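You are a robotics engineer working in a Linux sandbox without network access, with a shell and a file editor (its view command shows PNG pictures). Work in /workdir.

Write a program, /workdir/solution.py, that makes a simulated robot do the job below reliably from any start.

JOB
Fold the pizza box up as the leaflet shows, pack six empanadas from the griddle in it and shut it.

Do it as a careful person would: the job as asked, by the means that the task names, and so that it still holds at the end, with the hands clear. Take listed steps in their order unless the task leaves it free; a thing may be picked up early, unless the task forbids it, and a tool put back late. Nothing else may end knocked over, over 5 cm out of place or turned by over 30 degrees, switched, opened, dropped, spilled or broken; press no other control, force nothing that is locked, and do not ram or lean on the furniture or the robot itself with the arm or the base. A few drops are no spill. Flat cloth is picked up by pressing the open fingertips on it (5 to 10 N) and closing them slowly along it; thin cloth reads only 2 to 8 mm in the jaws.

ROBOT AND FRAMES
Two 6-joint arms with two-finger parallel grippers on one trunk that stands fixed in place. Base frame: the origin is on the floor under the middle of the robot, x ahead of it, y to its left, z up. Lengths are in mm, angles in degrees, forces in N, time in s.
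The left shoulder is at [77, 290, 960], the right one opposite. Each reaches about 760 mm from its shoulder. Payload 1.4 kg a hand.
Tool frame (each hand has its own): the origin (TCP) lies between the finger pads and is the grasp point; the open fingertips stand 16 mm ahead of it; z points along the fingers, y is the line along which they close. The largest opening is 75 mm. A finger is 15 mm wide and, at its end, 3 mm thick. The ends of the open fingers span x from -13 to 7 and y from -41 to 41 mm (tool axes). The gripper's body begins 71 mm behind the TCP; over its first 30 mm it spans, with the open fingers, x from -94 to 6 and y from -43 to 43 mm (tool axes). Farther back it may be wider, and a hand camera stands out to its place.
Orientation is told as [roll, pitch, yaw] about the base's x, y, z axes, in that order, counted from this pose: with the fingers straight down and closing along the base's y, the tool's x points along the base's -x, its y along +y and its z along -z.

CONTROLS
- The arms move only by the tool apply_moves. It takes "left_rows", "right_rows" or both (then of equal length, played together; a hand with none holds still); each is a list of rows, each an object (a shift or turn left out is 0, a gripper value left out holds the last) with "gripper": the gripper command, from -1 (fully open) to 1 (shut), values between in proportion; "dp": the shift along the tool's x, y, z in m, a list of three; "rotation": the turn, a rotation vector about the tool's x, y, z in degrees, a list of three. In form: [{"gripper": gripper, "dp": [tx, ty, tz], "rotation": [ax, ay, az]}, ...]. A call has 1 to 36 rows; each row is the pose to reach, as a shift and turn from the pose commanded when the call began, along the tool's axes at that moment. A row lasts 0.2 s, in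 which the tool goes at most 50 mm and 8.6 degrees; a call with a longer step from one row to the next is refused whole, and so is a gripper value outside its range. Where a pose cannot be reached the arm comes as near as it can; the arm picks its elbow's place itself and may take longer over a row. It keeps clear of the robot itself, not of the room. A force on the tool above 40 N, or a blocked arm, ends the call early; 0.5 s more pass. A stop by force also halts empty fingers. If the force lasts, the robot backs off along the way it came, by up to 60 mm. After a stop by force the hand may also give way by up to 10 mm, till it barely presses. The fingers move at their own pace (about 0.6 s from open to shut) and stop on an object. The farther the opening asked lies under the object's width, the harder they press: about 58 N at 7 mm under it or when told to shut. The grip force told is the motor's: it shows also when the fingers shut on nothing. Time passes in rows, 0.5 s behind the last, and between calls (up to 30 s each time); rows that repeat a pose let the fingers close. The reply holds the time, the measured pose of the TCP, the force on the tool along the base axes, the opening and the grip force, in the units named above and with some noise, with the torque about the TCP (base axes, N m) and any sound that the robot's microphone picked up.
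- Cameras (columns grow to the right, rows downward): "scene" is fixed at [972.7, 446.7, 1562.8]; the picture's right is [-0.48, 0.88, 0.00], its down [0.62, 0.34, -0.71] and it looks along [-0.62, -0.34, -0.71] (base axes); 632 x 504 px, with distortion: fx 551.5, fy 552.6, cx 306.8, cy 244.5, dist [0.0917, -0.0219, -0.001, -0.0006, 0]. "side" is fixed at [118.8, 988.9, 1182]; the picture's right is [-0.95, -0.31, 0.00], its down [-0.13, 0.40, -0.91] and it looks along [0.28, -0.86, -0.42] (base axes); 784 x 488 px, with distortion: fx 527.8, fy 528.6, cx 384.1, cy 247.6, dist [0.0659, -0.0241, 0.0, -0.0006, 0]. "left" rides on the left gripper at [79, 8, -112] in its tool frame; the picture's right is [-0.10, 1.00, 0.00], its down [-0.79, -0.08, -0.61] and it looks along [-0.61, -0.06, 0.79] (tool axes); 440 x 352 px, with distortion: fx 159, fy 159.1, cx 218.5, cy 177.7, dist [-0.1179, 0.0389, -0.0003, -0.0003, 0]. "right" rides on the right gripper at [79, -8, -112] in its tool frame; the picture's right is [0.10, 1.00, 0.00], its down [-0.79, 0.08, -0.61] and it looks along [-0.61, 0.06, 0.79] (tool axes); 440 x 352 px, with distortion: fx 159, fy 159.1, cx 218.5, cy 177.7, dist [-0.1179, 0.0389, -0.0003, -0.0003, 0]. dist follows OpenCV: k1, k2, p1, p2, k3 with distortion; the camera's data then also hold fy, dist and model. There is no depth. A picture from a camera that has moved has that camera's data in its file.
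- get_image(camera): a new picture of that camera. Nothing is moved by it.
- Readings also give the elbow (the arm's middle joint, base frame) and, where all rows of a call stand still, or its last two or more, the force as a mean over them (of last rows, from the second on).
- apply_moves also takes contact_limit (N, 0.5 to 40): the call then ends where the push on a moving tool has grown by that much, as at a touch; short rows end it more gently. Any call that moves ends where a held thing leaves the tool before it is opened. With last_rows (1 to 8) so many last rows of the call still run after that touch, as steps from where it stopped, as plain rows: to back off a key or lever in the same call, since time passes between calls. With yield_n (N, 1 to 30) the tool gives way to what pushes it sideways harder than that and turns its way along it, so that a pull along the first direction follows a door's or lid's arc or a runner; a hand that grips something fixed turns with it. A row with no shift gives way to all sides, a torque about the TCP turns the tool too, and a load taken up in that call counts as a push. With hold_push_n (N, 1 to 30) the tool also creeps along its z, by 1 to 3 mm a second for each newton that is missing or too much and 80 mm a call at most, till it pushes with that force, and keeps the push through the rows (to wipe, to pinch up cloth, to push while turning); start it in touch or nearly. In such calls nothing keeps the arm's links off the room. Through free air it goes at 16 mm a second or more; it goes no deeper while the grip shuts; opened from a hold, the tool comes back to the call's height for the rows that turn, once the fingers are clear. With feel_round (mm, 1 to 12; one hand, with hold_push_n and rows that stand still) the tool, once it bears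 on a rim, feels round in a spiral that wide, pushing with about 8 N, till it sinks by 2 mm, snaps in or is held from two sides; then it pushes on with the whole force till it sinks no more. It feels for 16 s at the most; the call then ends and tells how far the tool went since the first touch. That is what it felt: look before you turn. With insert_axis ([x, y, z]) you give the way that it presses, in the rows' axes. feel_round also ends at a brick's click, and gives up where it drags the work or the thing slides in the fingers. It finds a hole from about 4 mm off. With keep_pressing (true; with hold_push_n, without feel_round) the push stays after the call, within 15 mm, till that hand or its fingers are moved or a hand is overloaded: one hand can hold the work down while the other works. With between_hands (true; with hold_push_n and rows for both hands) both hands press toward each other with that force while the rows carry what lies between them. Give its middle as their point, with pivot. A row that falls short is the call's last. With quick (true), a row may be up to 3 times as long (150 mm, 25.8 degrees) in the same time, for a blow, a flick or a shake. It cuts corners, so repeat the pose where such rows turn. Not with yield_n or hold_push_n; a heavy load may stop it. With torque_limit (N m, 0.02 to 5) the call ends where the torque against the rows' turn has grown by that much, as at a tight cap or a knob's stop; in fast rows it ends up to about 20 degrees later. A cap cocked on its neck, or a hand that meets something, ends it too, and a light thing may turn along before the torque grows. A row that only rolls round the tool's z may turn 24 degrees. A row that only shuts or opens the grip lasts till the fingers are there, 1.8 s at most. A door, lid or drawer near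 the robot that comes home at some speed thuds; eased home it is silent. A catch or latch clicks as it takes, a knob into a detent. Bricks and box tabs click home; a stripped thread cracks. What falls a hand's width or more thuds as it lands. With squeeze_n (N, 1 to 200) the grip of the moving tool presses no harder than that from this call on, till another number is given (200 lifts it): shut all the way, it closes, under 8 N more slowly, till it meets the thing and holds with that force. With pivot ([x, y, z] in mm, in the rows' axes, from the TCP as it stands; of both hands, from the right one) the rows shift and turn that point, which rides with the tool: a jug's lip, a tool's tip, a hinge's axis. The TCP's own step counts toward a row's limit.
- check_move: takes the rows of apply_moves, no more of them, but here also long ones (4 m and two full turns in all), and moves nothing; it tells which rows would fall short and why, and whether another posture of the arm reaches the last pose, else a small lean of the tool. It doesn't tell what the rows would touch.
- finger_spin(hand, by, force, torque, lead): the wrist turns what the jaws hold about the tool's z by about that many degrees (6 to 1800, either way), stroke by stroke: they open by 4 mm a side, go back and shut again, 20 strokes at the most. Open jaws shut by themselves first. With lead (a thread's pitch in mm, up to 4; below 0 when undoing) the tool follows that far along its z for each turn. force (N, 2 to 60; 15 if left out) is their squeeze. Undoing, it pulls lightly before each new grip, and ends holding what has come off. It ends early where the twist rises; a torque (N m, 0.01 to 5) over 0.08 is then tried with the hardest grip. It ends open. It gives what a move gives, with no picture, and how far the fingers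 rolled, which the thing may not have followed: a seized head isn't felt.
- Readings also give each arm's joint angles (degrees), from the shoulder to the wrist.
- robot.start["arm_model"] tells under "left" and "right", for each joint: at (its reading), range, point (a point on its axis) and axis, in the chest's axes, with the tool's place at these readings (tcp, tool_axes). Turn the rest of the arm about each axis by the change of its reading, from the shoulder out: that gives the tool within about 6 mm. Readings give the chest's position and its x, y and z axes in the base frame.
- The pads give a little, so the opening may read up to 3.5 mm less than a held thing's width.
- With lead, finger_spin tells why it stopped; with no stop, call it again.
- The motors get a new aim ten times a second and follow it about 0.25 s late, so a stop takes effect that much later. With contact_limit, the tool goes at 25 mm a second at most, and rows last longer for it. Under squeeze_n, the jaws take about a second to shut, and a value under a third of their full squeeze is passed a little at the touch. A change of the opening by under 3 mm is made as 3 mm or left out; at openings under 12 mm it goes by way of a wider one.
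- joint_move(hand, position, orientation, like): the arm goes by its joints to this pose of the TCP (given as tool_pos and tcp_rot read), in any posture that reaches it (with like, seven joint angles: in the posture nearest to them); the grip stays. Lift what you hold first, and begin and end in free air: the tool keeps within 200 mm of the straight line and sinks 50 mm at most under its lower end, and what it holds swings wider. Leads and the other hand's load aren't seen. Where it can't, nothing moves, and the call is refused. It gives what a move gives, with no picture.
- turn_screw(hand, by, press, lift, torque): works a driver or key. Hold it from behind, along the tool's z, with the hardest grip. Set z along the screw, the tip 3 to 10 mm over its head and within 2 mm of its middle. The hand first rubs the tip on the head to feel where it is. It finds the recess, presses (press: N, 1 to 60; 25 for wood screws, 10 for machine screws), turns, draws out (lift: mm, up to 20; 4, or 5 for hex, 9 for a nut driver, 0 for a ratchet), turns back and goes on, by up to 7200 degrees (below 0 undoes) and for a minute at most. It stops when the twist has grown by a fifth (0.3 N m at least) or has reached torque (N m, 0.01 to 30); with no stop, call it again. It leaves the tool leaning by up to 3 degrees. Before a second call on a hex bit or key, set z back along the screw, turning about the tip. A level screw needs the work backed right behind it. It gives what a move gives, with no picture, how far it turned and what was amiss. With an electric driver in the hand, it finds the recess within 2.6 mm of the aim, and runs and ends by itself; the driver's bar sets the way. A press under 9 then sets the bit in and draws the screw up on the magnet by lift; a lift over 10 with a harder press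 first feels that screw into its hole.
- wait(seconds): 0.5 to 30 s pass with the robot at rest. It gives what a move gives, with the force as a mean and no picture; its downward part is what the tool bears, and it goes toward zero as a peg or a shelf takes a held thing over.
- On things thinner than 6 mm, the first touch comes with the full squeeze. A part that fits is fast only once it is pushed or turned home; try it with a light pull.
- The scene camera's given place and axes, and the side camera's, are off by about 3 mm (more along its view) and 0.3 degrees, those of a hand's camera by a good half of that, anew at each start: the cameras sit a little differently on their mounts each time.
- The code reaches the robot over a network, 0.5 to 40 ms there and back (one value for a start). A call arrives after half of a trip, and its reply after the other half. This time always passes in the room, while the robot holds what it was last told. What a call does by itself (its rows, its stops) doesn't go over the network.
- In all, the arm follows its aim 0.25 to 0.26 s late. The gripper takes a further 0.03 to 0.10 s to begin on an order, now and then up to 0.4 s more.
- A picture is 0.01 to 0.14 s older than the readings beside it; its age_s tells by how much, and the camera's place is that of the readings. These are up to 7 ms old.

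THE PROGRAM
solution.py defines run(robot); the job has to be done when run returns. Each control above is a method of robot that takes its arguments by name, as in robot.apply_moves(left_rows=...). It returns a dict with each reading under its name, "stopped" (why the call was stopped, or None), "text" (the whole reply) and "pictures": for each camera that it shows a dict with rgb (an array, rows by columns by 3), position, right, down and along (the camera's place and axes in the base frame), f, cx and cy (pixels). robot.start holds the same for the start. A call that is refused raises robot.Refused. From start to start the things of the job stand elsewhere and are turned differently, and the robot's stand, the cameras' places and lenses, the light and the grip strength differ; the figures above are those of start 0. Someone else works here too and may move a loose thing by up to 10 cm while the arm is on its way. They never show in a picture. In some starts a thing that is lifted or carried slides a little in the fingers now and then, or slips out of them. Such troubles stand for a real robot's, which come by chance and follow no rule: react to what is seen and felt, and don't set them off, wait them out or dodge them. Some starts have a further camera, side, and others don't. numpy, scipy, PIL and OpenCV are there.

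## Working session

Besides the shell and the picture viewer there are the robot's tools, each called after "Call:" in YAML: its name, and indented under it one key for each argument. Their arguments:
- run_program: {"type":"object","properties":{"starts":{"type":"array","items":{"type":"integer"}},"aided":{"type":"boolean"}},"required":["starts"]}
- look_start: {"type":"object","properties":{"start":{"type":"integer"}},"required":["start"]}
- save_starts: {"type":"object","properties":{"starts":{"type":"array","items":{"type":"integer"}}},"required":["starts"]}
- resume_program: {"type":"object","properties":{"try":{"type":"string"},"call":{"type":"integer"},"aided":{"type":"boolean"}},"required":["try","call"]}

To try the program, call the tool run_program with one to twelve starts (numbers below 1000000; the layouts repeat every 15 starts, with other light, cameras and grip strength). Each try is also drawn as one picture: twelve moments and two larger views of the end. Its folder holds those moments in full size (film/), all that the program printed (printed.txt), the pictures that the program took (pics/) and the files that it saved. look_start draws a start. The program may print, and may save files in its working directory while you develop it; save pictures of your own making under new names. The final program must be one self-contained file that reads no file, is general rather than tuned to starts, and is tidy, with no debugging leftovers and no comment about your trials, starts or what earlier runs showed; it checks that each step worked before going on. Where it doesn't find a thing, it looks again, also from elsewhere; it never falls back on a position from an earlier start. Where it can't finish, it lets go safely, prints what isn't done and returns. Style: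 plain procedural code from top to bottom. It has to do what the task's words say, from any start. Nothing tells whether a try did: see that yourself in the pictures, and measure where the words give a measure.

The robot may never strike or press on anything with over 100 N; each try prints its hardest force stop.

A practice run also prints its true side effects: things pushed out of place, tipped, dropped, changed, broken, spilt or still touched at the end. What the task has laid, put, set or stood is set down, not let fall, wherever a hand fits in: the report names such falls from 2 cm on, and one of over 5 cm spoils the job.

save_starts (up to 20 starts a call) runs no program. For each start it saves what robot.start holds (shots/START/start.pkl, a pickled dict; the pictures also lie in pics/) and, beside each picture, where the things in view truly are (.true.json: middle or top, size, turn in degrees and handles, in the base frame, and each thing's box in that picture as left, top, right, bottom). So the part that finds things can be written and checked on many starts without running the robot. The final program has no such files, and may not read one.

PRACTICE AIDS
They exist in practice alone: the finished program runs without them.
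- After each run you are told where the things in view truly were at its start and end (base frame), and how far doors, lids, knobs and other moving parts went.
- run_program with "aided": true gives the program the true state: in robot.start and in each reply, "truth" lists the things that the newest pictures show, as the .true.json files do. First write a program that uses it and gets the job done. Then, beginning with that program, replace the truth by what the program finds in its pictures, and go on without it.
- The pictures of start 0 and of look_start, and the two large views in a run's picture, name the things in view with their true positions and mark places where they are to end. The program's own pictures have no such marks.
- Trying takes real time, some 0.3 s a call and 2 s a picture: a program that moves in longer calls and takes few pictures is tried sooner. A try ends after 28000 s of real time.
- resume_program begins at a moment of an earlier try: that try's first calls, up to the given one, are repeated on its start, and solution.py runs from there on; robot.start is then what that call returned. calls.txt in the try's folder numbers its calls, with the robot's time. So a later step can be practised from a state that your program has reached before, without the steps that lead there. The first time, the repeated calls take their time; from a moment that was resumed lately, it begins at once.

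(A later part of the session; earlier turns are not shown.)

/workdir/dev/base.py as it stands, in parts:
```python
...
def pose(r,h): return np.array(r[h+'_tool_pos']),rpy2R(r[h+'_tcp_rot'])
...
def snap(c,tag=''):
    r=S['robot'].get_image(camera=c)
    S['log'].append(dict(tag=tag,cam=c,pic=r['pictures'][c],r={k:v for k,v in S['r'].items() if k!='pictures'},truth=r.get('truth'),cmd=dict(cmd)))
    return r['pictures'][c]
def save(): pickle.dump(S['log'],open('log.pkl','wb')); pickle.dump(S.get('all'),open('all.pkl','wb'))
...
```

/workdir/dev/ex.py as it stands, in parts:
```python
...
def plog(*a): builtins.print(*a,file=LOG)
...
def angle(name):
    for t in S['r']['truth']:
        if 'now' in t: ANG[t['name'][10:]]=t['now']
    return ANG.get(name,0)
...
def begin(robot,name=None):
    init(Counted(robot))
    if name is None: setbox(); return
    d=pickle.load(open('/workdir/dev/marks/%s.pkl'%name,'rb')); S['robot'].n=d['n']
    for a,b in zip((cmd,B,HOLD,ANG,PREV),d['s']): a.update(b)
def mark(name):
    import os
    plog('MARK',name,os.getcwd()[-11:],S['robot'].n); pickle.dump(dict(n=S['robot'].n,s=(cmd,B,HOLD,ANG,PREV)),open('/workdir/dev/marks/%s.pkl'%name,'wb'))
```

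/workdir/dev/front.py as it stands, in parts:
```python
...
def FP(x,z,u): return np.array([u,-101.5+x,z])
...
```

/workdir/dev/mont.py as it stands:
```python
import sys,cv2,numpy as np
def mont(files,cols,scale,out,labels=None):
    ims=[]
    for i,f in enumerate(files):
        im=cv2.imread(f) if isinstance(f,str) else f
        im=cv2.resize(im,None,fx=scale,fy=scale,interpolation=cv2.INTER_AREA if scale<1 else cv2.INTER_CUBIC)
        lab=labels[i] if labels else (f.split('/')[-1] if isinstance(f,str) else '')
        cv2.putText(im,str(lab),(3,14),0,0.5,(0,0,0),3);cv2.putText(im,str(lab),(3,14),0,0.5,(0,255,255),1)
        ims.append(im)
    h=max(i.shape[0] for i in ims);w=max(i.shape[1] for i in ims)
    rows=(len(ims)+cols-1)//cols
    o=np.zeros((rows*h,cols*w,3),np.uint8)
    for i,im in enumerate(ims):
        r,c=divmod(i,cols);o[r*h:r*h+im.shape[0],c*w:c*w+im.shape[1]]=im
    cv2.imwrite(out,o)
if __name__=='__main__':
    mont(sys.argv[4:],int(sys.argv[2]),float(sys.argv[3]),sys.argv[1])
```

Call:
resume_program:
  try: "060_start6"
  call: 181
  aided: true

```text
start 6: the program ran to its end; ended at 361 s after 23 calls; force stops 0; side effects: none; picture: runs/063_start6/film.png
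truly, at the start (base frame, mm): pizza box middle [408.0, 156.0, 741.0], turned 8.0 degrees; empanada middle [358.0, -203.0, 757.0], turned -6.0 degrees; pizza box inside top [408.0, 158.0, 743.0], turned 8.0 degrees; empanada middle [460.0, -205.0, 757.0], turned 5.0 degrees; empanada middle [359.0, -125.0, 757.0], turned 3.0 degrees; empanada middle [563.0, -207.0, 757.0], turned -3.0 degrees; empanada middle [462.0, -127.0, 757.0], turned -4.0 degrees; empanada middle [565.0, -129.0, 757.0], turned 4.0 degrees; pizza box left side middle [283.0, 138.0, 741.0], turned to 0.0 degrees (shut 90.0, open 0.0); pizza box left front ear middle [301.0, 12.0, 741.0], turned to -0.0 degrees (shut 90.0, open 0.0); pizza box front wall middle [427.0, 30.0, 741.0], turned to -0.0 degrees (shut 90.0, open 0.0); pizza box wall top middle [431.0, 2.0, 741.0], turned to -0.0 degrees (shut 90.0, open 0.0); pizza box inner wall middle [435.0, -27.0, 741.0], turned to 0.0 degrees (shut 90.0, open 0.0); pizza box left back ear middle [265.0, 263.0, 741.0], turned to 0.0 degrees (shut 90.0, open 0.0); pizza box back wall middle [390.0, 282.0, 741.0], turned to -0.0 degrees (shut 90.0, open 0.0); griddle middle [461.0, -168.0, 745.0], turned -91.0 degrees
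truly, at the end (base frame, mm): pizza box middle [393.0, 205.0, 742.0], turned 6.0 degrees; empanada middle [358.0, -203.0, 757.0], turned -6.0 degrees; pizza box inside top [392.0, 207.0, 743.0], turned 6.0 degrees; empanada middle [460.0, -205.0, 757.0], turned 5.0 degrees; empanada middle [359.0, -125.0, 757.0], turned 3.0 degrees; empanada middle [563.0, -207.0, 757.0], turned -3.0 degrees; empanada middle [462.0, -127.0, 757.0], turned -4.0 degrees; empanada middle [565.0, -129.0, 757.0], turned 4.0 degrees; pizza box left front ear middle [330.0, 100.0, 768.0], turned to 89.6 degrees (shut 90.0, open 0.0); pizza box wall top middle [403.0, 107.0, 794.0], turned to 69.8 degrees (shut 90.0, open 0.0); pizza box inner wall middle [402.0, 111.0, 770.0], turned to 108.2 degrees (shut 90.0, open 0.0); pizza box front wall middle [403.0, 104.0, 767.0], turned to 89.8 degrees (shut 90.0, open 0.0); pizza box right side middle [494.0, 215.0, 767.0], turned to 89.3 degrees (shut 90.0, open 0.0); pizza box left side middle [291.0, 195.0, 767.0], turned to 88.3 degrees (shut 90.0, open 0.0); pizza box right back ear middle [456.0, 318.0, 767.0], turned to 73.8 degrees (shut 90.0, open 0.0); pizza box left back ear middle [308.0, 301.0, 768.0], turned to 78.5 degrees (shut 90.0, open 0.0)
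truly, parts that move: pizza box left side turns from 90 (shut) to 0 (open) degrees: 0 at the start, 0 to 88.3 on the way, 88.3 at the end; pizza box left front ear turns from 90 (shut) to 0 (open) degrees: -0 at the start, -0 to 89.6 on the way, 89.6 at the end; pizza box front wall turns from 90 (shut) to 0 (open) degrees: -0 at the start, -0 to 89.8 on the way, 89.8 at the end; pizza box wall top turns from 90 (shut) to 0 (open) degrees: -0 at the start, -0 to 70 on the way, 69.8 at the end; pizza box inner wall turns from 90 (shut) to 0 (open) degrees: 0 at the start, 0 to 108.8 on the way, 108.2 at the end; pizza box left back ear turns from 90 (shut) to 0 (open) degrees: 0 at the start, 0 to 78.5 on the way, 78.5 at the end; pizza box back wall turns from 90 (shut) to 0 (open) degrees: -0 at the start, -0.1 to -0 on the way, -0.1 at the end; pizza box right back ear turns from 90 (shut) to 0 (open) degrees: 73.8 at the start, 73.8 to 73.8 on the way, 73.8 at the end
```

```bash
cd /workdir; ./lg 80 300
```

```text
/workdir/runs/063_start6/
in: r [ -55 -112   16][-55 -81  20] F[ 0  2 -2] w30/0.1 box=393,209,742/6/0 RS=90
in FW 89.8 WT 69.7 IW 108.4 30.4 0.1 []
L on: l [ 67 -92  51] F[  3  -1 -14] w0/44.1 GAP36 LBE=78
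L FW 89.7 WT 70.0 IW 108.0 30.4 0.1 []
7 FW 89.8 WT 69.8 IW 108.1 12.5 4.3 []
10 FW 89.8 WT 69.8 IW 108.1 10.6 8.2 []
13 FW 89.8 WT 69.8 IW 108.1 10.6 10.5 []
16 FW 89.8 WT 69.9 IW 108.2 10.3 16.5 []
19 FW 89.8 WT 69.8 IW 108.3 10.1 16.0 []
22 FW 89.8 WT 69.8 IW 108.4 10.1 22.4 []
26 FW 89.8 WT 69.8 IW 108.6 9.9 22.0 []
32 FW 89.8 WT 69.7 IW 108.8 9.7 32.8 []
open: r [ -55 -112   14][-55 -83  18] F[ 0  2 -1] w30/0.0 GAP36 box=392,208,745/6/2 IW=109
open FW 89.8 WT 69.8 IW 108.7 29.7 0.0 []
w FW 89.8 WT 69.9 IW 108.5 29.7 0.2 []
w FW 89.7 WT 70.0 IW 108.2 29.7 0.0 []
w FW 89.8 WT 69.8 IW 108.2 29.7 0.0 []
MARK clicked /063_start6 204
```

```bash
cd /workdir; cat > solution.py <<'E'
import sys; sys.path.insert(0,'/workdir/dev')
from f2 import *
def show(t):
    angle(''); plog(t,'FW %.1f WT %.1f IW %.1f'%tuple(ANG[k] for k in('front wall','wall top','inner wall')),S['r']['right_gripper_width'],S['r']['right_grasp_force'],[l for l in S['r']['text'].split('\n') if 'sound' in l or 'click' in l or 'hear' in l])
def run(robot):
    begin(robot,'locked'); h='right'; R=ori(0,0,-28); u=-10
    try:
        mv(h,(FP(10,100,-10),R,30)); cmd[h]=pose(S['r'],h)
        P=np.array([101.5,60,20]); RL=ori(-90); mv('left',(P,RL,3,0,1),*[(P,RL,40)]*3,(P+[0,0,90],RL,40))
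        mv(h,(FP(4,80,u),R,30)); mv(h,(FP(4,12,u),R,30),step=12,tag='in'); show('in')
        for sq in(12,12,16,16,16,20,20,20,24,24,24,28,28,32,32,40,200):
            mv(h,*[(FP(3.3,12,u),R,8,0,1,min(sq,20)*Z)]*12,squeeze_n=sq); show(sq)
            if ANG['wall top']>80: break
        mv(h,*[(FP(3.3,11,u),R,30)]*3,tag='open'); show('open')
        mv(h,(FP(3.3,100,u),R,30)); mv('left',([0,-20,70],ori(-90,0,0),75)); snap('left'); mark('clicked')
    except Far: pass
    save()
E
./dry
```

```text
gap 23 shelf 103 [array([489., 281., 867.]), array([387., 119., 856.])]
gap 24 shelf 95 [array([489., 281., 867.]), array([387., 113., 836.])]
gap 25 shelf 86 [array([489., 281., 867.]), array([387., 114., 768.])]
gap -52 shelf 104 [array([399., 192., 827.]), array([387., 112., 856.])]
dry end: open FW 89.8 WT 69.7 IW 108.5 30.0 0 []
```

```bash
cd /workdir; sed -i "s/mv(h,(FP(3.3,100,u),R,30)); mv('left'/mv(h,(FP(3.3,100,u),R,30),([-60,-300,200],ori(30),75)); mv('left'/" solution.py; ./dry | tail -2
```

```text
gap 25 shelf 86 [array([489., 281., 867.]), array([387., 114., 768.])]
dry end: open FW 89.8 WT 69.7 IW 108.5 30.0 0 []
```

Call:
resume_program:
  try: "060_start6"
  call: 181
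  aided: true

```text
start 6: the program ran to its end; ended at 380 s after 25 calls; force stops 0; side effects: none; picture: runs/064_start6/film.png
truly, at the start (base frame, mm): pizza box middle [408.0, 156.0, 741.0], turned 8.0 degrees; empanada middle [358.0, -203.0, 757.0], turned -6.0 degrees; pizza box inside top [408.0, 158.0, 743.0], turned 8.0 degrees; empanada middle [460.0, -205.0, 757.0], turned 5.0 degrees; empanada middle [359.0, -125.0, 757.0], turned 3.0 degrees; empanada middle [563.0, -207.0, 757.0], turned -3.0 degrees; empanada middle [462.0, -127.0, 757.0], turned -4.0 degrees; empanada middle [565.0, -129.0, 757.0], turned 4.0 degrees; pizza box left side middle [283.0, 138.0, 741.0], turned to 0.0 degrees (shut 90.0, open 0.0); pizza box left front ear middle [301.0, 12.0, 741.0], turned to -0.0 degrees (shut 90.0, open 0.0); pizza box front wall middle [427.0, 30.0, 741.0], turned to -0.0 degrees (shut 90.0, open 0.0); pizza box wall top middle [431.0, 2.0, 741.0], turned to -0.0 degrees (shut 90.0, open 0.0); pizza box inner wall middle [435.0, -27.0, 741.0], turned to 0.0 degrees (shut 90.0, open 0.0); pizza box left back ear middle [265.0, 263.0, 741.0], turned to 0.0 degrees (shut 90.0, open 0.0); pizza box back wall middle [390.0, 282.0, 741.0], turned to -0.0 degrees (shut 90.0, open 0.0); griddle middle [461.0, -168.0, 745.0], turned -91.0 degrees
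truly, at the end (base frame, mm): pizza box middle [393.0, 206.0, 742.0], turned 6.0 degrees; empanada middle [358.0, -203.0, 757.0], turned -6.0 degrees; pizza box inside top [393.0, 208.0, 743.0], turned 6.0 degrees; empanada middle [460.0, -205.0, 757.0], turned 5.0 degrees; empanada middle [359.0, -125.0, 757.0], turned 3.0 degrees; empanada middle [563.0, -207.0, 757.0], turned -3.0 degrees; empanada middle [462.0, -127.0, 757.0], turned -4.0 degrees; empanada middle [565.0, -129.0, 757.0], turned 4.0 degrees; pizza box wall top middle [404.0, 109.0, 793.0], turned to 77.1 degrees (shut 90.0, open 0.0); pizza box inner wall middle [403.0, 112.0, 769.0], turned to 101.9 degrees (shut 90.0, open 0.0); pizza box front wall middle [404.0, 105.0, 767.0], turned to 89.6 degrees (shut 90.0, open 0.0); pizza box right side middle [495.0, 217.0, 767.0], turned to 88.6 degrees (shut 90.0, open 0.0); pizza box left side middle [292.0, 196.0, 767.0], turned to 88.6 degrees (shut 90.0, open 0.0); pizza box right front ear middle [476.0, 116.0, 768.0], turned to 89.6 degrees (shut 90.0, open 0.0); pizza box left front ear middle [331.0, 101.0, 768.0], turned to 89.6 degrees (shut 90.0, open 0.0); pizza box left back ear middle [308.0, 302.0, 768.0], turned to 78.5 degrees (shut 90.0, open 0.0)
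truly, parts that move: pizza box left side turns from 90 (shut) to 0 (open) degrees: 0 at the start, 0 to 88.6 on the way, 88.6 at the end; pizza box left front ear turns from 90 (shut) to 0 (open) degrees: -0 at the start, -0 to 89.9 on the way, 89.6 at the end; pizza box front wall turns from 90 (shut) to 0 (open) degrees: -0 at the start, -0 to 90.2 on the way, 89.6 at the end; pizza box wall top turns from 90 (shut) to 0 (open) degrees: -0 at the start, -0 to 77.1 on the way, 77.1 at the end; pizza box inner wall turns from 90 (shut) to 0 (open) degrees: 0 at the start, 0 to 108.5 on the way, 101.9 at the end; pizza box left back ear turns from 90 (shut) to 0 (open) degrees: 0 at the start, 0 to 78.5 on the way, 78.5 at the end; pizza box back wall turns from 90 (shut) to 0 (open) degrees: -0 at the start, -0 to -0 on the way, -0 at the end; pizza box right back ear turns from 90 (shut) to 0 (open) degrees: 73.8 at the start, 73.7 to 73.8 on the way, 73.7 at the end
```

```bash
cd /workdir; ./lg 80 300; python3 dev/mont.py dev/out/a.png 1 2 $(ls runs/064_start6/pics/*left.png | tail -1)
```

```text
/workdir/runs/064_start6/
in: r [ -10 -112   16][ -9 -82  16] F[ -8 -11  -2] w30/0.1 box=393,209,742/6/0 RS=90
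in FW 89.8 WT 69.7 IW 108.4 30.4 0.1 []
12 FW 90.0 WT 73.1 IW 106.0 9.9 8.9 []
12 FW 89.9 WT 74.1 IW 105.0 9.9 8.7 []
16 FW 90.2 WT 74.4 IW 104.8 9.9 16.5 []
16 FW 90.2 WT 74.4 IW 104.8 9.9 16.2 []
16 FW 90.2 WT 74.4 IW 104.8 9.9 16.3 []
20 FW 90.2 WT 74.6 IW 104.7 9.9 16.7 []
20 FW 90.2 WT 74.6 IW 104.7 9.9 16.5 []
20 FW 90.2 WT 74.7 IW 104.6 9.9 16.6 []
24 FW 90.1 WT 76.0 IW 104.3 9.0 19.7 []
24 FW 90.0 WT 76.1 IW 104.2 9.0 22.6 []
24 FW 90.0 WT 76.2 IW 104.1 9.0 23.2 []
28 FW 90.0 WT 76.2 IW 104.1 8.8 28.2 []
28 FW 90.0 WT 76.2 IW 104.1 8.8 28.2 []
32 FW 90.0 WT 76.3 IW 104.1 8.8 28.3 []
32 FW 89.9 WT 76.3 IW 104.0 8.8 27.9 []
40 FW 89.9 WT 76.3 IW 104.0 8.8 34.1 []
200 FW 89.8 WT 76.6 IW 103.8 8.6 58.0 []
open: r [ -14 -117   10][-14 -87   9] F[3 3 0] w30/0.1 box=393,206,742/6/0 IW=102 WT=77 RS=89 LS=89
open FW 89.6 WT 77.1 IW 101.9 29.5 0.1 []
MARK clicked /064_start6 206
```

View /workdir/dev/out/a.png

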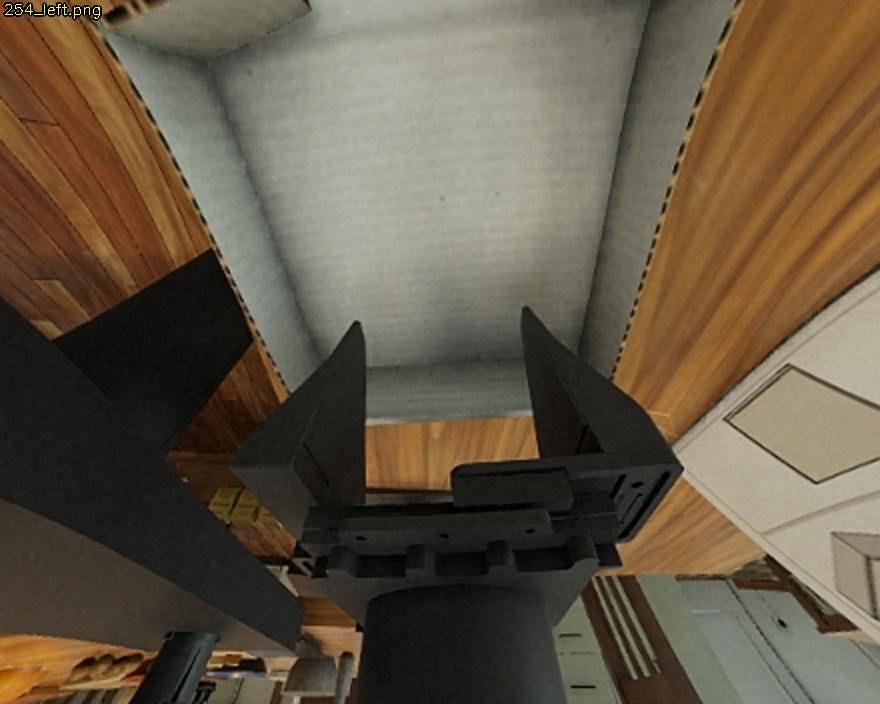

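```bash
cd /workdir; ls; cat solution.py; wc -l dev/*.py
```

```text
dev
dry
lg
pics
runs
shots
solution.py
start0
import sys; sys.path.insert(0,'/workdir/dev')
from f2 import *
def show(t):
    angle(''); plog(t,'FW %.1f WT %.1f IW %.1f'%tuple(ANG[k] for k in('front wall','wall top','inner wall')),S['r']['right_gripper_width'],S['r']['right_grasp_force'],[l for l in S['r']['text'].split('\n') if 'sound' in l or 'click' in l or 'hear' in l])
def run(robot):
    begin(robot,'locked'); h='right'; R=ori(0,0,-28); u=-10
    try:
        mv(h,(FP(10,100,-10),R,30)); cmd[h]=pose(S['r'],h)
        P=np.array([101.5,60,20]); RL=ori(-90); mv('left',(P,RL,3,0,1),*[(P,RL,40)]*3,(P+[0,0,90],RL,40))
        mv(h,(FP(4,80,u),R,30)); mv(h,(FP(4,12,u),R,30),step=12,tag='in'); show('in')
        for sq in(12,12,16,16,16,20,20,20,24,24,24,28,28,32,32,40,200):
            mv(h,*[(FP(3.3,12,u),R,8,0,1,min(sq,20)*Z)]*12,squeeze_n=sq); show(sq)
            if ANG['wall top']>80: break
        mv(h,*[(FP(3.3,11,u),R,30)]*3,tag='open'); show('open')
        mv(h,(FP(3.3,100,u),R,30),([-60,-300,200],ori(30),75)); mv('left',([0,-20,70],ori(-90,0,0),75)); snap('left'); mark('clicked')
    except Far: pass
    save()
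  117 dev/base.py
   28 dev/cal6.py
   30 dev/calfit.py
   27 dev/clear.py
   99 dev/ex.py
   75 dev/f2.py
  186 dev/fold.py
   15 dev/fric.py
  215 dev/front.py
   47 dev/geo.py
   10 dev/k2.py
   20 dev/kfit.py
   15 dev/lag.py
   48 dev/model.py
   17 dev/mont.py
   59 dev/pnp.py
   16 dev/t.py
    6 dev/tipv.py
   18 dev/top.py
 1048 total
```

```bash
cd /workdir; cat dev/base.py dev/ex.py
```

```text
import numpy as np, pickle
from scipy.spatial.transform import Rotation as Rot
np.set_printoptions(precision=1,suppress=True,linewidth=200)
R0=np.diag([-1.,1,-1])
def rpy2R(r): return Rot.from_euler('xyz',r,degrees=True).as_matrix()@R0
def R2rpy(R): return Rot.from_matrix(R@R0.T).as_euler('xyz',degrees=True)
def rx(a): a=np.radians(a);c,s=np.cos(a),np.sin(a);return np.array([[1,0,0],[0,c,-s],[0,s,c]])
def ry(a): a=np.radians(a);c,s=np.cos(a),np.sin(a);return np.array([[c,0,s],[0,1,0],[-s,0,c]])
def rz(a): a=np.radians(a);c,s=np.cos(a),np.sin(a);return np.array([[c,-s,0],[s,c,0],[0,0,1]])
SG={'left':-1,'right':1}
LO=np.array([-148,-88,2,-88,2,-118.]);HI=np.array([173,118,175,88,178,118.])
def fk(h,q,full=False):
    m=SG[h]; A=rz(m*q[0]); sh=np.array([60,-300*m,960.])+A@[20,0,0]
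    el=sh+A@ry(q[1])@[0,0,264]; wr=el+A@ry(q[1]+q[2]-13.75)@[0,0,252.2]
    B=A@ry(q[1]+q[2]+q[3]); W=wr+B@[0,0,74]
    R=B@rx(m*(q[4]-90))@rz(m*q[5]); p=W+R@[44,0,166.3]
    return (p,R,sh,el,wr,W,A,B) if full else (p,R)
def ik(h,p,R):
    m=SG[h]; W=p-R@[44,0,166.3]; d=W-[60,-300*m,960.]
    az=np.degrees(np.arctan2(d[1],d[0])); L=rz(-az)@R
    z=L[:,2]; b=-np.degrees(np.arcsin(np.clip(z[1],-1,1))); a=np.degrees(np.arctan2(z[0],z[2]))%360
    M=(ry(a)@rx(b)).T@L; c=np.degrees(np.arctan2(M[1,0],M[0,0]))
    r=np.hypot(d[0],d[1])-20-74*np.sin(np.radians(a)); zz=d[2]-74*np.cos(np.radians(a))
    D=np.hypot(r,zz); ce=(D*D-264**2-252.2**2)/(2*264*252.2)
    ce=min(ce,1)
    e=np.arccos(max(ce,-1)); q2=np.degrees(np.arctan2(r,zz)-np.arctan2(252.2*np.sin(e),264+252.2*np.cos(e)))
    q3=np.degrees(e)+13.75
    return np.array([m*az,q2,q3,a-q2-q3,90+m*b,m*c])
def margin(h,p,R):
    q=ik(h,np.array(p,float),R)
    if q is None: return -99
    return min((q-LO).min(),(HI-q).min(),q[2]-25)
def joints(r,h): return np.array(r[h+'_joint angles'])[[0,1,3,4,5,6]]
def pose(r,h): return np.array(r[h+'_tool_pos']),rpy2R(r[h+'_tcp_rot'])
cmd={};S={}
def init(robot):
    S['robot']=robot; S['r']=robot.start; S['log']=[]
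    for h in('left','right'): cmd[h]=pose(robot.start,h)
def rows_for(h,way,step,turn):
    p0,Ra=cmd[h]; out=[]; pa,Rl=p0,Ra
    for w in way:
        p,R=np.array(w[0],float),w[1]; g=w[2] if len(w)>2 else None
        rv=Rot.from_matrix(Rl.T@R).as_rotvec()
        n=int(max(1,np.ceil(np.linalg.norm(p-pa)/step),np.ceil(np.degrees(np.linalg.norm(rv))/turn)))
        for i in range(1,n+1):
            out.append((pa+(p-pa)*i/n,Rl@Rot.from_rotvec(rv*i/n).as_matrix(),g))
        pa,Rl=p,R
    return out
def play(ways,step=30,turn=7,quiet=False,per=36,**kw):
    seq={h:rows_for(h,w,step,turn) for h,w in ways.items()}
    n=max(len(s) for s in seq.values())
    for s in seq.values(): s+= [s[-1]]*(n-len(s))
    for k in range(0,n,per):
        arg={}
        for h,s in seq.items():
            p0,Ra=cmd[h]; rows=[]
            for p,R,g in s[k:k+per]:
                row=dict(dp=(Ra.T@(p-p0)/1000).tolist(),rotation=Rot.from_matrix(Ra.T@R).as_rotvec(degrees=True).tolist())
                if g is not None: row['gripper']=float(g)
                rows.append(row)
            arg[h+'_rows']=rows; cmd[h]=s[k:k+per][-1][:2]
        r=S['r']=S['robot'].apply_moves(**arg,**kw)
        if r['stopped'] or 'out of reach' in r['text']:
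            for h in seq: cmd[h]=pose(r,h)
            break
    S.setdefault('all',[]).append((dict(cmd),{k:v for k,v in r.items() if k not in('pictures',)}))
    if not quiet:
        for h in seq:
            p,R=pose(r,h)
            print(h[0],'cmd',cmd[h][0],'err',p-cmd[h][0],np.degrees(Rot.from_matrix(R@cmd[h][1].T).as_rotvec()),'F',r[h+'_wrist_force'],'w',r[h+'_gripper_width'],r[h+'_grasp_force'],[l for l in r['text'].split('\n') if 'sound' in l or 'hear' in l])
    return r
def go(h,p,R,g=None,**kw): return play({h:[(p,R,g)]},**kw)
def snap(c,tag=''):
    r=S['robot'].get_image(camera=c)
    S['log'].append(dict(tag=tag,cam=c,pic=r['pictures'][c],r={k:v for k,v in S['r'].items() if k!='pictures'},truth=r.get('truth'),cmd=dict(cmd)))
    return r['pictures'][c]
def save(): pickle.dump(S['log'],open('log.pkl','wb')); pickle.dump(S.get('all'),open('all.pkl','wb'))
KP=np.array([80,80,80,10,10,10.])
def jac(h,q):
    p,R,sh,el,wr,W,A,Bm=fk(h,q,True); m=SG[h]
    ax=[(np.array([60,-300*m,960.]),m*np.array([0,0,1.])),(sh,A[:,1]),(el,A[:,1]),(wr,A[:,1]),(W,m*Bm[:,0]),(W,m*R[:,2])]
    return np.array([np.r_[np.cross(a,(p-o)/1000),a] for o,a in ax]).T
def loaded(h,p,R,F,M):
    q=ik(h,p,R); d=np.degrees(jac(h,q).T@np.r_[F,M]/KP); return fk(h,q+d*min(1,11/max(abs(d).max(),1e-6)))
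def wrench(h):
    q=ik(h,*pose(S['r'],h)); return np.linalg.solve(jac(h,q).T,KP*np.radians(ik(h,*cmd[h])-q))
import re
def play(ways,step=30,turn=7,quiet=False,per=36,kappa=.7,**kw):
    seq={h:rows_for(h,w,step,turn) for h,w in ways.items()}
    n=max(len(s) for s in seq.values())
    for s in seq.values(): s+= [s[-1]]*(n-len(s))
    k=0; tries=0
    while k<n:
        arg={}; m=min(per,n-k); lead=0
        for h,s in seq.items(): lead=max(lead,len(rows_for(h,s[k:k+1],45,8)))
        m=min(m,37-lead)
        for h,s in seq.items():
            p0,Ra=cmd[h]; rows=[]; p1,R1,g1=s[k]; rv=Rot.from_matrix(Ra.T@R1).as_rotvec()
            for p,R,g in [(p0+(p1-p0)*i/lead,Ra@Rot.from_rotvec(rv*i/lead).as_matrix(),g1) for i in range(1,lead)]+s[k:k+m]:
                row=dict(dp=(Ra.T@(p-p0)/1000).tolist(),rotation=Rot.from_matrix(Ra.T@R).as_rotvec(degrees=True).tolist())
                if g is not None: row['gripper']=float(g)
                rows.append(row)
            arg[h+'_rows']=rows; cmd[h]=s[k+m-1][:2]
        r=S['r']=S['robot'].apply_moves(**arg,**kw)
        if r['stopped'] and 'left the tool' in r['stopped'] and tries<8 and S.get('goon',1):
            tries+=1; j=max(0,int(re.search(r'row (\d+)',r['stopped']).group(1))-lead); print('   (left the tool, row %d)'%(k+j))
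            for h in cmd:
                if h not in seq: seq[h]=[(*cmd[h],None)]*n
                F=FF.get(h) if h in ways else None; cmd[h]=pose(r,h) if F is None else loaded(h,*pose(r,h),kappa*F[0],kappa*F[1])
            k+=j; continue
        if r['stopped'] or 'out of reach' in r['text']:
            for h in (cmd if r['stopped'] else seq): cmd[h]=pose(r,h)
            break
        k+=m
    S.setdefault('all',[]).append((dict(cmd),{k:v for k,v in r.items() if k not in('pictures',)}))
    return r
FF={}
import sys
from cal6 import *
import base,clear
from geo import boxpose
LOG=open('log.txt','w',buffering=1)
import builtins
def plog(*a): builtins.print(*a,file=LOG)
base.print=plog
B={}
class Far(Exception): pass
SHORT={'left side':'LS','right side':'RS','left front ear':'LFE','right front ear':'RFE','left back ear':'LBE','right back ear':'RBE','front wall':'FW','wall top':'WT','inner wall':'IW','back wall':'BW','lid':'LID','left lid wing':'LW','right lid wing':'RW'}
def state(tag=''):
    T=S['r']['truth']; b=[t for t in T if t['name']=='pizza box']
    plog('  >',tag,'t',S['r']['clock'],(b[0]['centre'],b[0]['yaw'],b[0]['tilt']) if b else None,' '.join('%s=%.0f'%(SHORT.get(t['name'][10:],t['name'][10:]),t['now']) for t in T if 'now' in t))
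def setbox(c=None,yaw=None):
    if c is None:
        T={t['name']:t for t in S['r']['truth']}; P=[];Q=[]
        for n,uv in(('',(0,0)),(' left side',(-101.5,0)),(' right side',(101.5,0)),(' front wall',(0,-101.5)),(' back wall',(0,101.5))):
            t=T.get('pizza box'+n)
            if t: P.append(uv);Q.append(t.get('pivot',t['centre'])[:2])
        if T.get('pizza box back wall',{'now':0})['now']<1 and T.get('pizza box lid',{'now':0})['now']<1:
            for n,uv in((' lid',(0,154)),(' lid flap',(0,346))):
                t=T.get('pizza box'+n)
                if t: P.append(uv);Q.append(t['pivot'][:2])
        if len(P)<2: plog('nobox'); return
        P=np.array(P,float)@[1,1j];Q=np.array(Q)@[1,1j]; a=np.angle(((Q-Q.mean())*np.conj(P-P.mean())).sum())
        if abs(P-P.mean()).max()<60 and 'pizza box' in T: a=np.radians(T['pizza box']['yaw'])
        z=Q.mean()-P.mean()*np.exp(1j*a); c=[z.real,z.imag]; yaw=np.degrees(a)
    B['c']=np.array([c[0],c[1],740.]);B['R']=rz(yaw)
def ori(psi,roll=0,pitch=0): return rz(psi)@rx(roll)@ry(pitch)@R0
def W(h,tip,R,w=None,f=0,g=None,F=None,F2=None):
    "tip: box coords of pad tip of finger f (+1/-1, 0 middle) at opening w"
    Rw=B['R']@R; p=B['c']+B['R']@np.array(tip,float)-Rw@[0,f*(w or 0)/2,16]
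    a,A=reading(h,p,Rw)
    if margin(h,a,A)<0: plog('MARGIN',h,np.round(tip),ik(h,a,A)); raise Far()
    FF[h]=None
    if F is not None:
        Fa=B['R']@np.array(F,float); Fb=B['R']@np.array(F2 if F2 is not None else [0,0,0],float)
        FF[h]=(Fa+Fb,(np.cross(Rw@[0,f*(w or 0)/2,16],Fa)+np.cross(Rw@[0,-f*(w or 0)/2,16],Fb))/1000); a,A=loaded(h,a,A,*FF[h])
    if margin(h,a,A)<0: plog('MARGIN',h,np.round(tip),ik(h,a,A)); raise Far()
    return a,A,(g if g is not None else None if w is None else 1-w/37.5)
def tips(h):
    p,R=true(h); w=S['r'][h+'_gripper_width']
    plog('    tips',h[0],*[(p+R@[0,f*w/2,16]-B['c'])@B['R'] for f in(-1,1)])
def mv(h,*ws,tag=None,**kw):
    r=play({h:[W(h,*w) for w in ws]},quiet=True,**kw); brief([h],tag); chk(r); return r
def mv2(wl,wr,tag='',**kw):
    r=play({'left':[W('left',*w) for w in wl],'right':[W('right',*w) for w in wr]},quiet=True,**kw); brief(['left','right'],tag); chk(r); return r
PREV={}
def chk(r):
    if 'out of reach' in r['text'] or (r['stopped'] and 'left the tool' not in r['stopped']): raise Far()
def brief(hs,tag=''):
    r=S['r']; s=str(tag)+': '
    for h in hs:
        p,R=true(h); w=r[h+'_gripper_width']; t=[(p+R@[0,f*w/2,16]-B['c'])@B['R'] for f in(-1,1)]
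        s+='%s %s%s F%s w%.0f/%.1f '%(h[0],t[0].round().astype(int),t[1].round().astype(int) if w>3 else '',(wrench(h)[:3]@B['R']).round().astype(int),w,r[h+'_grasp_force'])
    g=clear.gap(*[clear.balls(h,*pose(r,h)) for h in('left','right')])
    if g<40: s+='GAP%.0f '%g
    now={}; angle('')
    for t in r['truth']:
        if t['name']=='pizza box': now['box']='%.0f,%.0f,%.0f/%.0f/%.0f'%(*t['centre'],t['yaw'],t['tilt'])
        if 'now' in t: now[SHORT.get(t['name'][10:],t['name'][10:])]=int(round(t['now']))
    if r['stopped'] or 'out of reach' in r['text']: tag=tag or ''
    if tag is None: return
    s+=' '.join('%s=%s'%(k,v) for k,v in now.items() if PREV.get(k,0)!=v); PREV.update(now)
    if tag!=None: plog(s,*[l.replace('approached as far as the arm can','')[:130] for l in r['text'].split('\n') if l and not l.startswith(('stops so far','clock','left_','right_','chest','left joints','right joints'))])
def wait(t,tag=None):
    S['r']=S['robot'].wait(seconds=t); brief([],tag)
def boxnow():
    b=[t for t in S['r']['truth'] if t['name']=='pizza box'][0]; return (np.array(b['centre'])-B['c'])@B['R']
def drag(h,at,d,psi=0,z=-3):
    at=np.array(at,float); d=np.array(d,float); R=ori(psi)
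    mv(h,([*at,100],R,75),([*at,12],R,75)); mv(h,([*at,z],R,75),step=4)
    c=at.copy()
    for i in range(8):
        e=d-boxnow()[:2]
        if np.linalg.norm(e)<2.5: break
        c=c+e; mv(h,([*c,z],R,75),step=10)
    p,_=true(h); t=(p-B['c'])@B['R']
    mv(h,([t[0],t[1],z],R,75)); mv(h,([t[0],t[1],100],R,75)); snap(h); wait(.5); setbox()
ANG={}
def angle(name):
    for t in S['r']['truth']:
        if 'now' in t: ANG[t['name'][10:]]=t['now']
    return ANG.get(name,0)
class Counted:
    def __init__(s,r,n=0): s.r=r; s.n=n; s.start=r.start; s.Refused=r.Refused
    def __getattr__(s,k):
        def f(**a): s.n+=1; return getattr(s.r,k)(**a)
        return f
HOLD={}
def begin(robot,name=None):
    init(Counted(robot))
    if name is None: setbox(); return
    d=pickle.load(open('/workdir/dev/marks/%s.pkl'%name,'rb')); S['robot'].n=d['n']
    for a,b in zip((cmd,B,HOLD,ANG,PREV),d['s']): a.update(b)
def mark(name):
    import os
    plog('MARK',name,os.getcwd()[-11:],S['robot'].n); pickle.dump(dict(n=S['robot'].n,s=(cmd,B,HOLD,ANG,PREV)),open('/workdir/dev/marks/%s.pkl'%name,'wb'))
```

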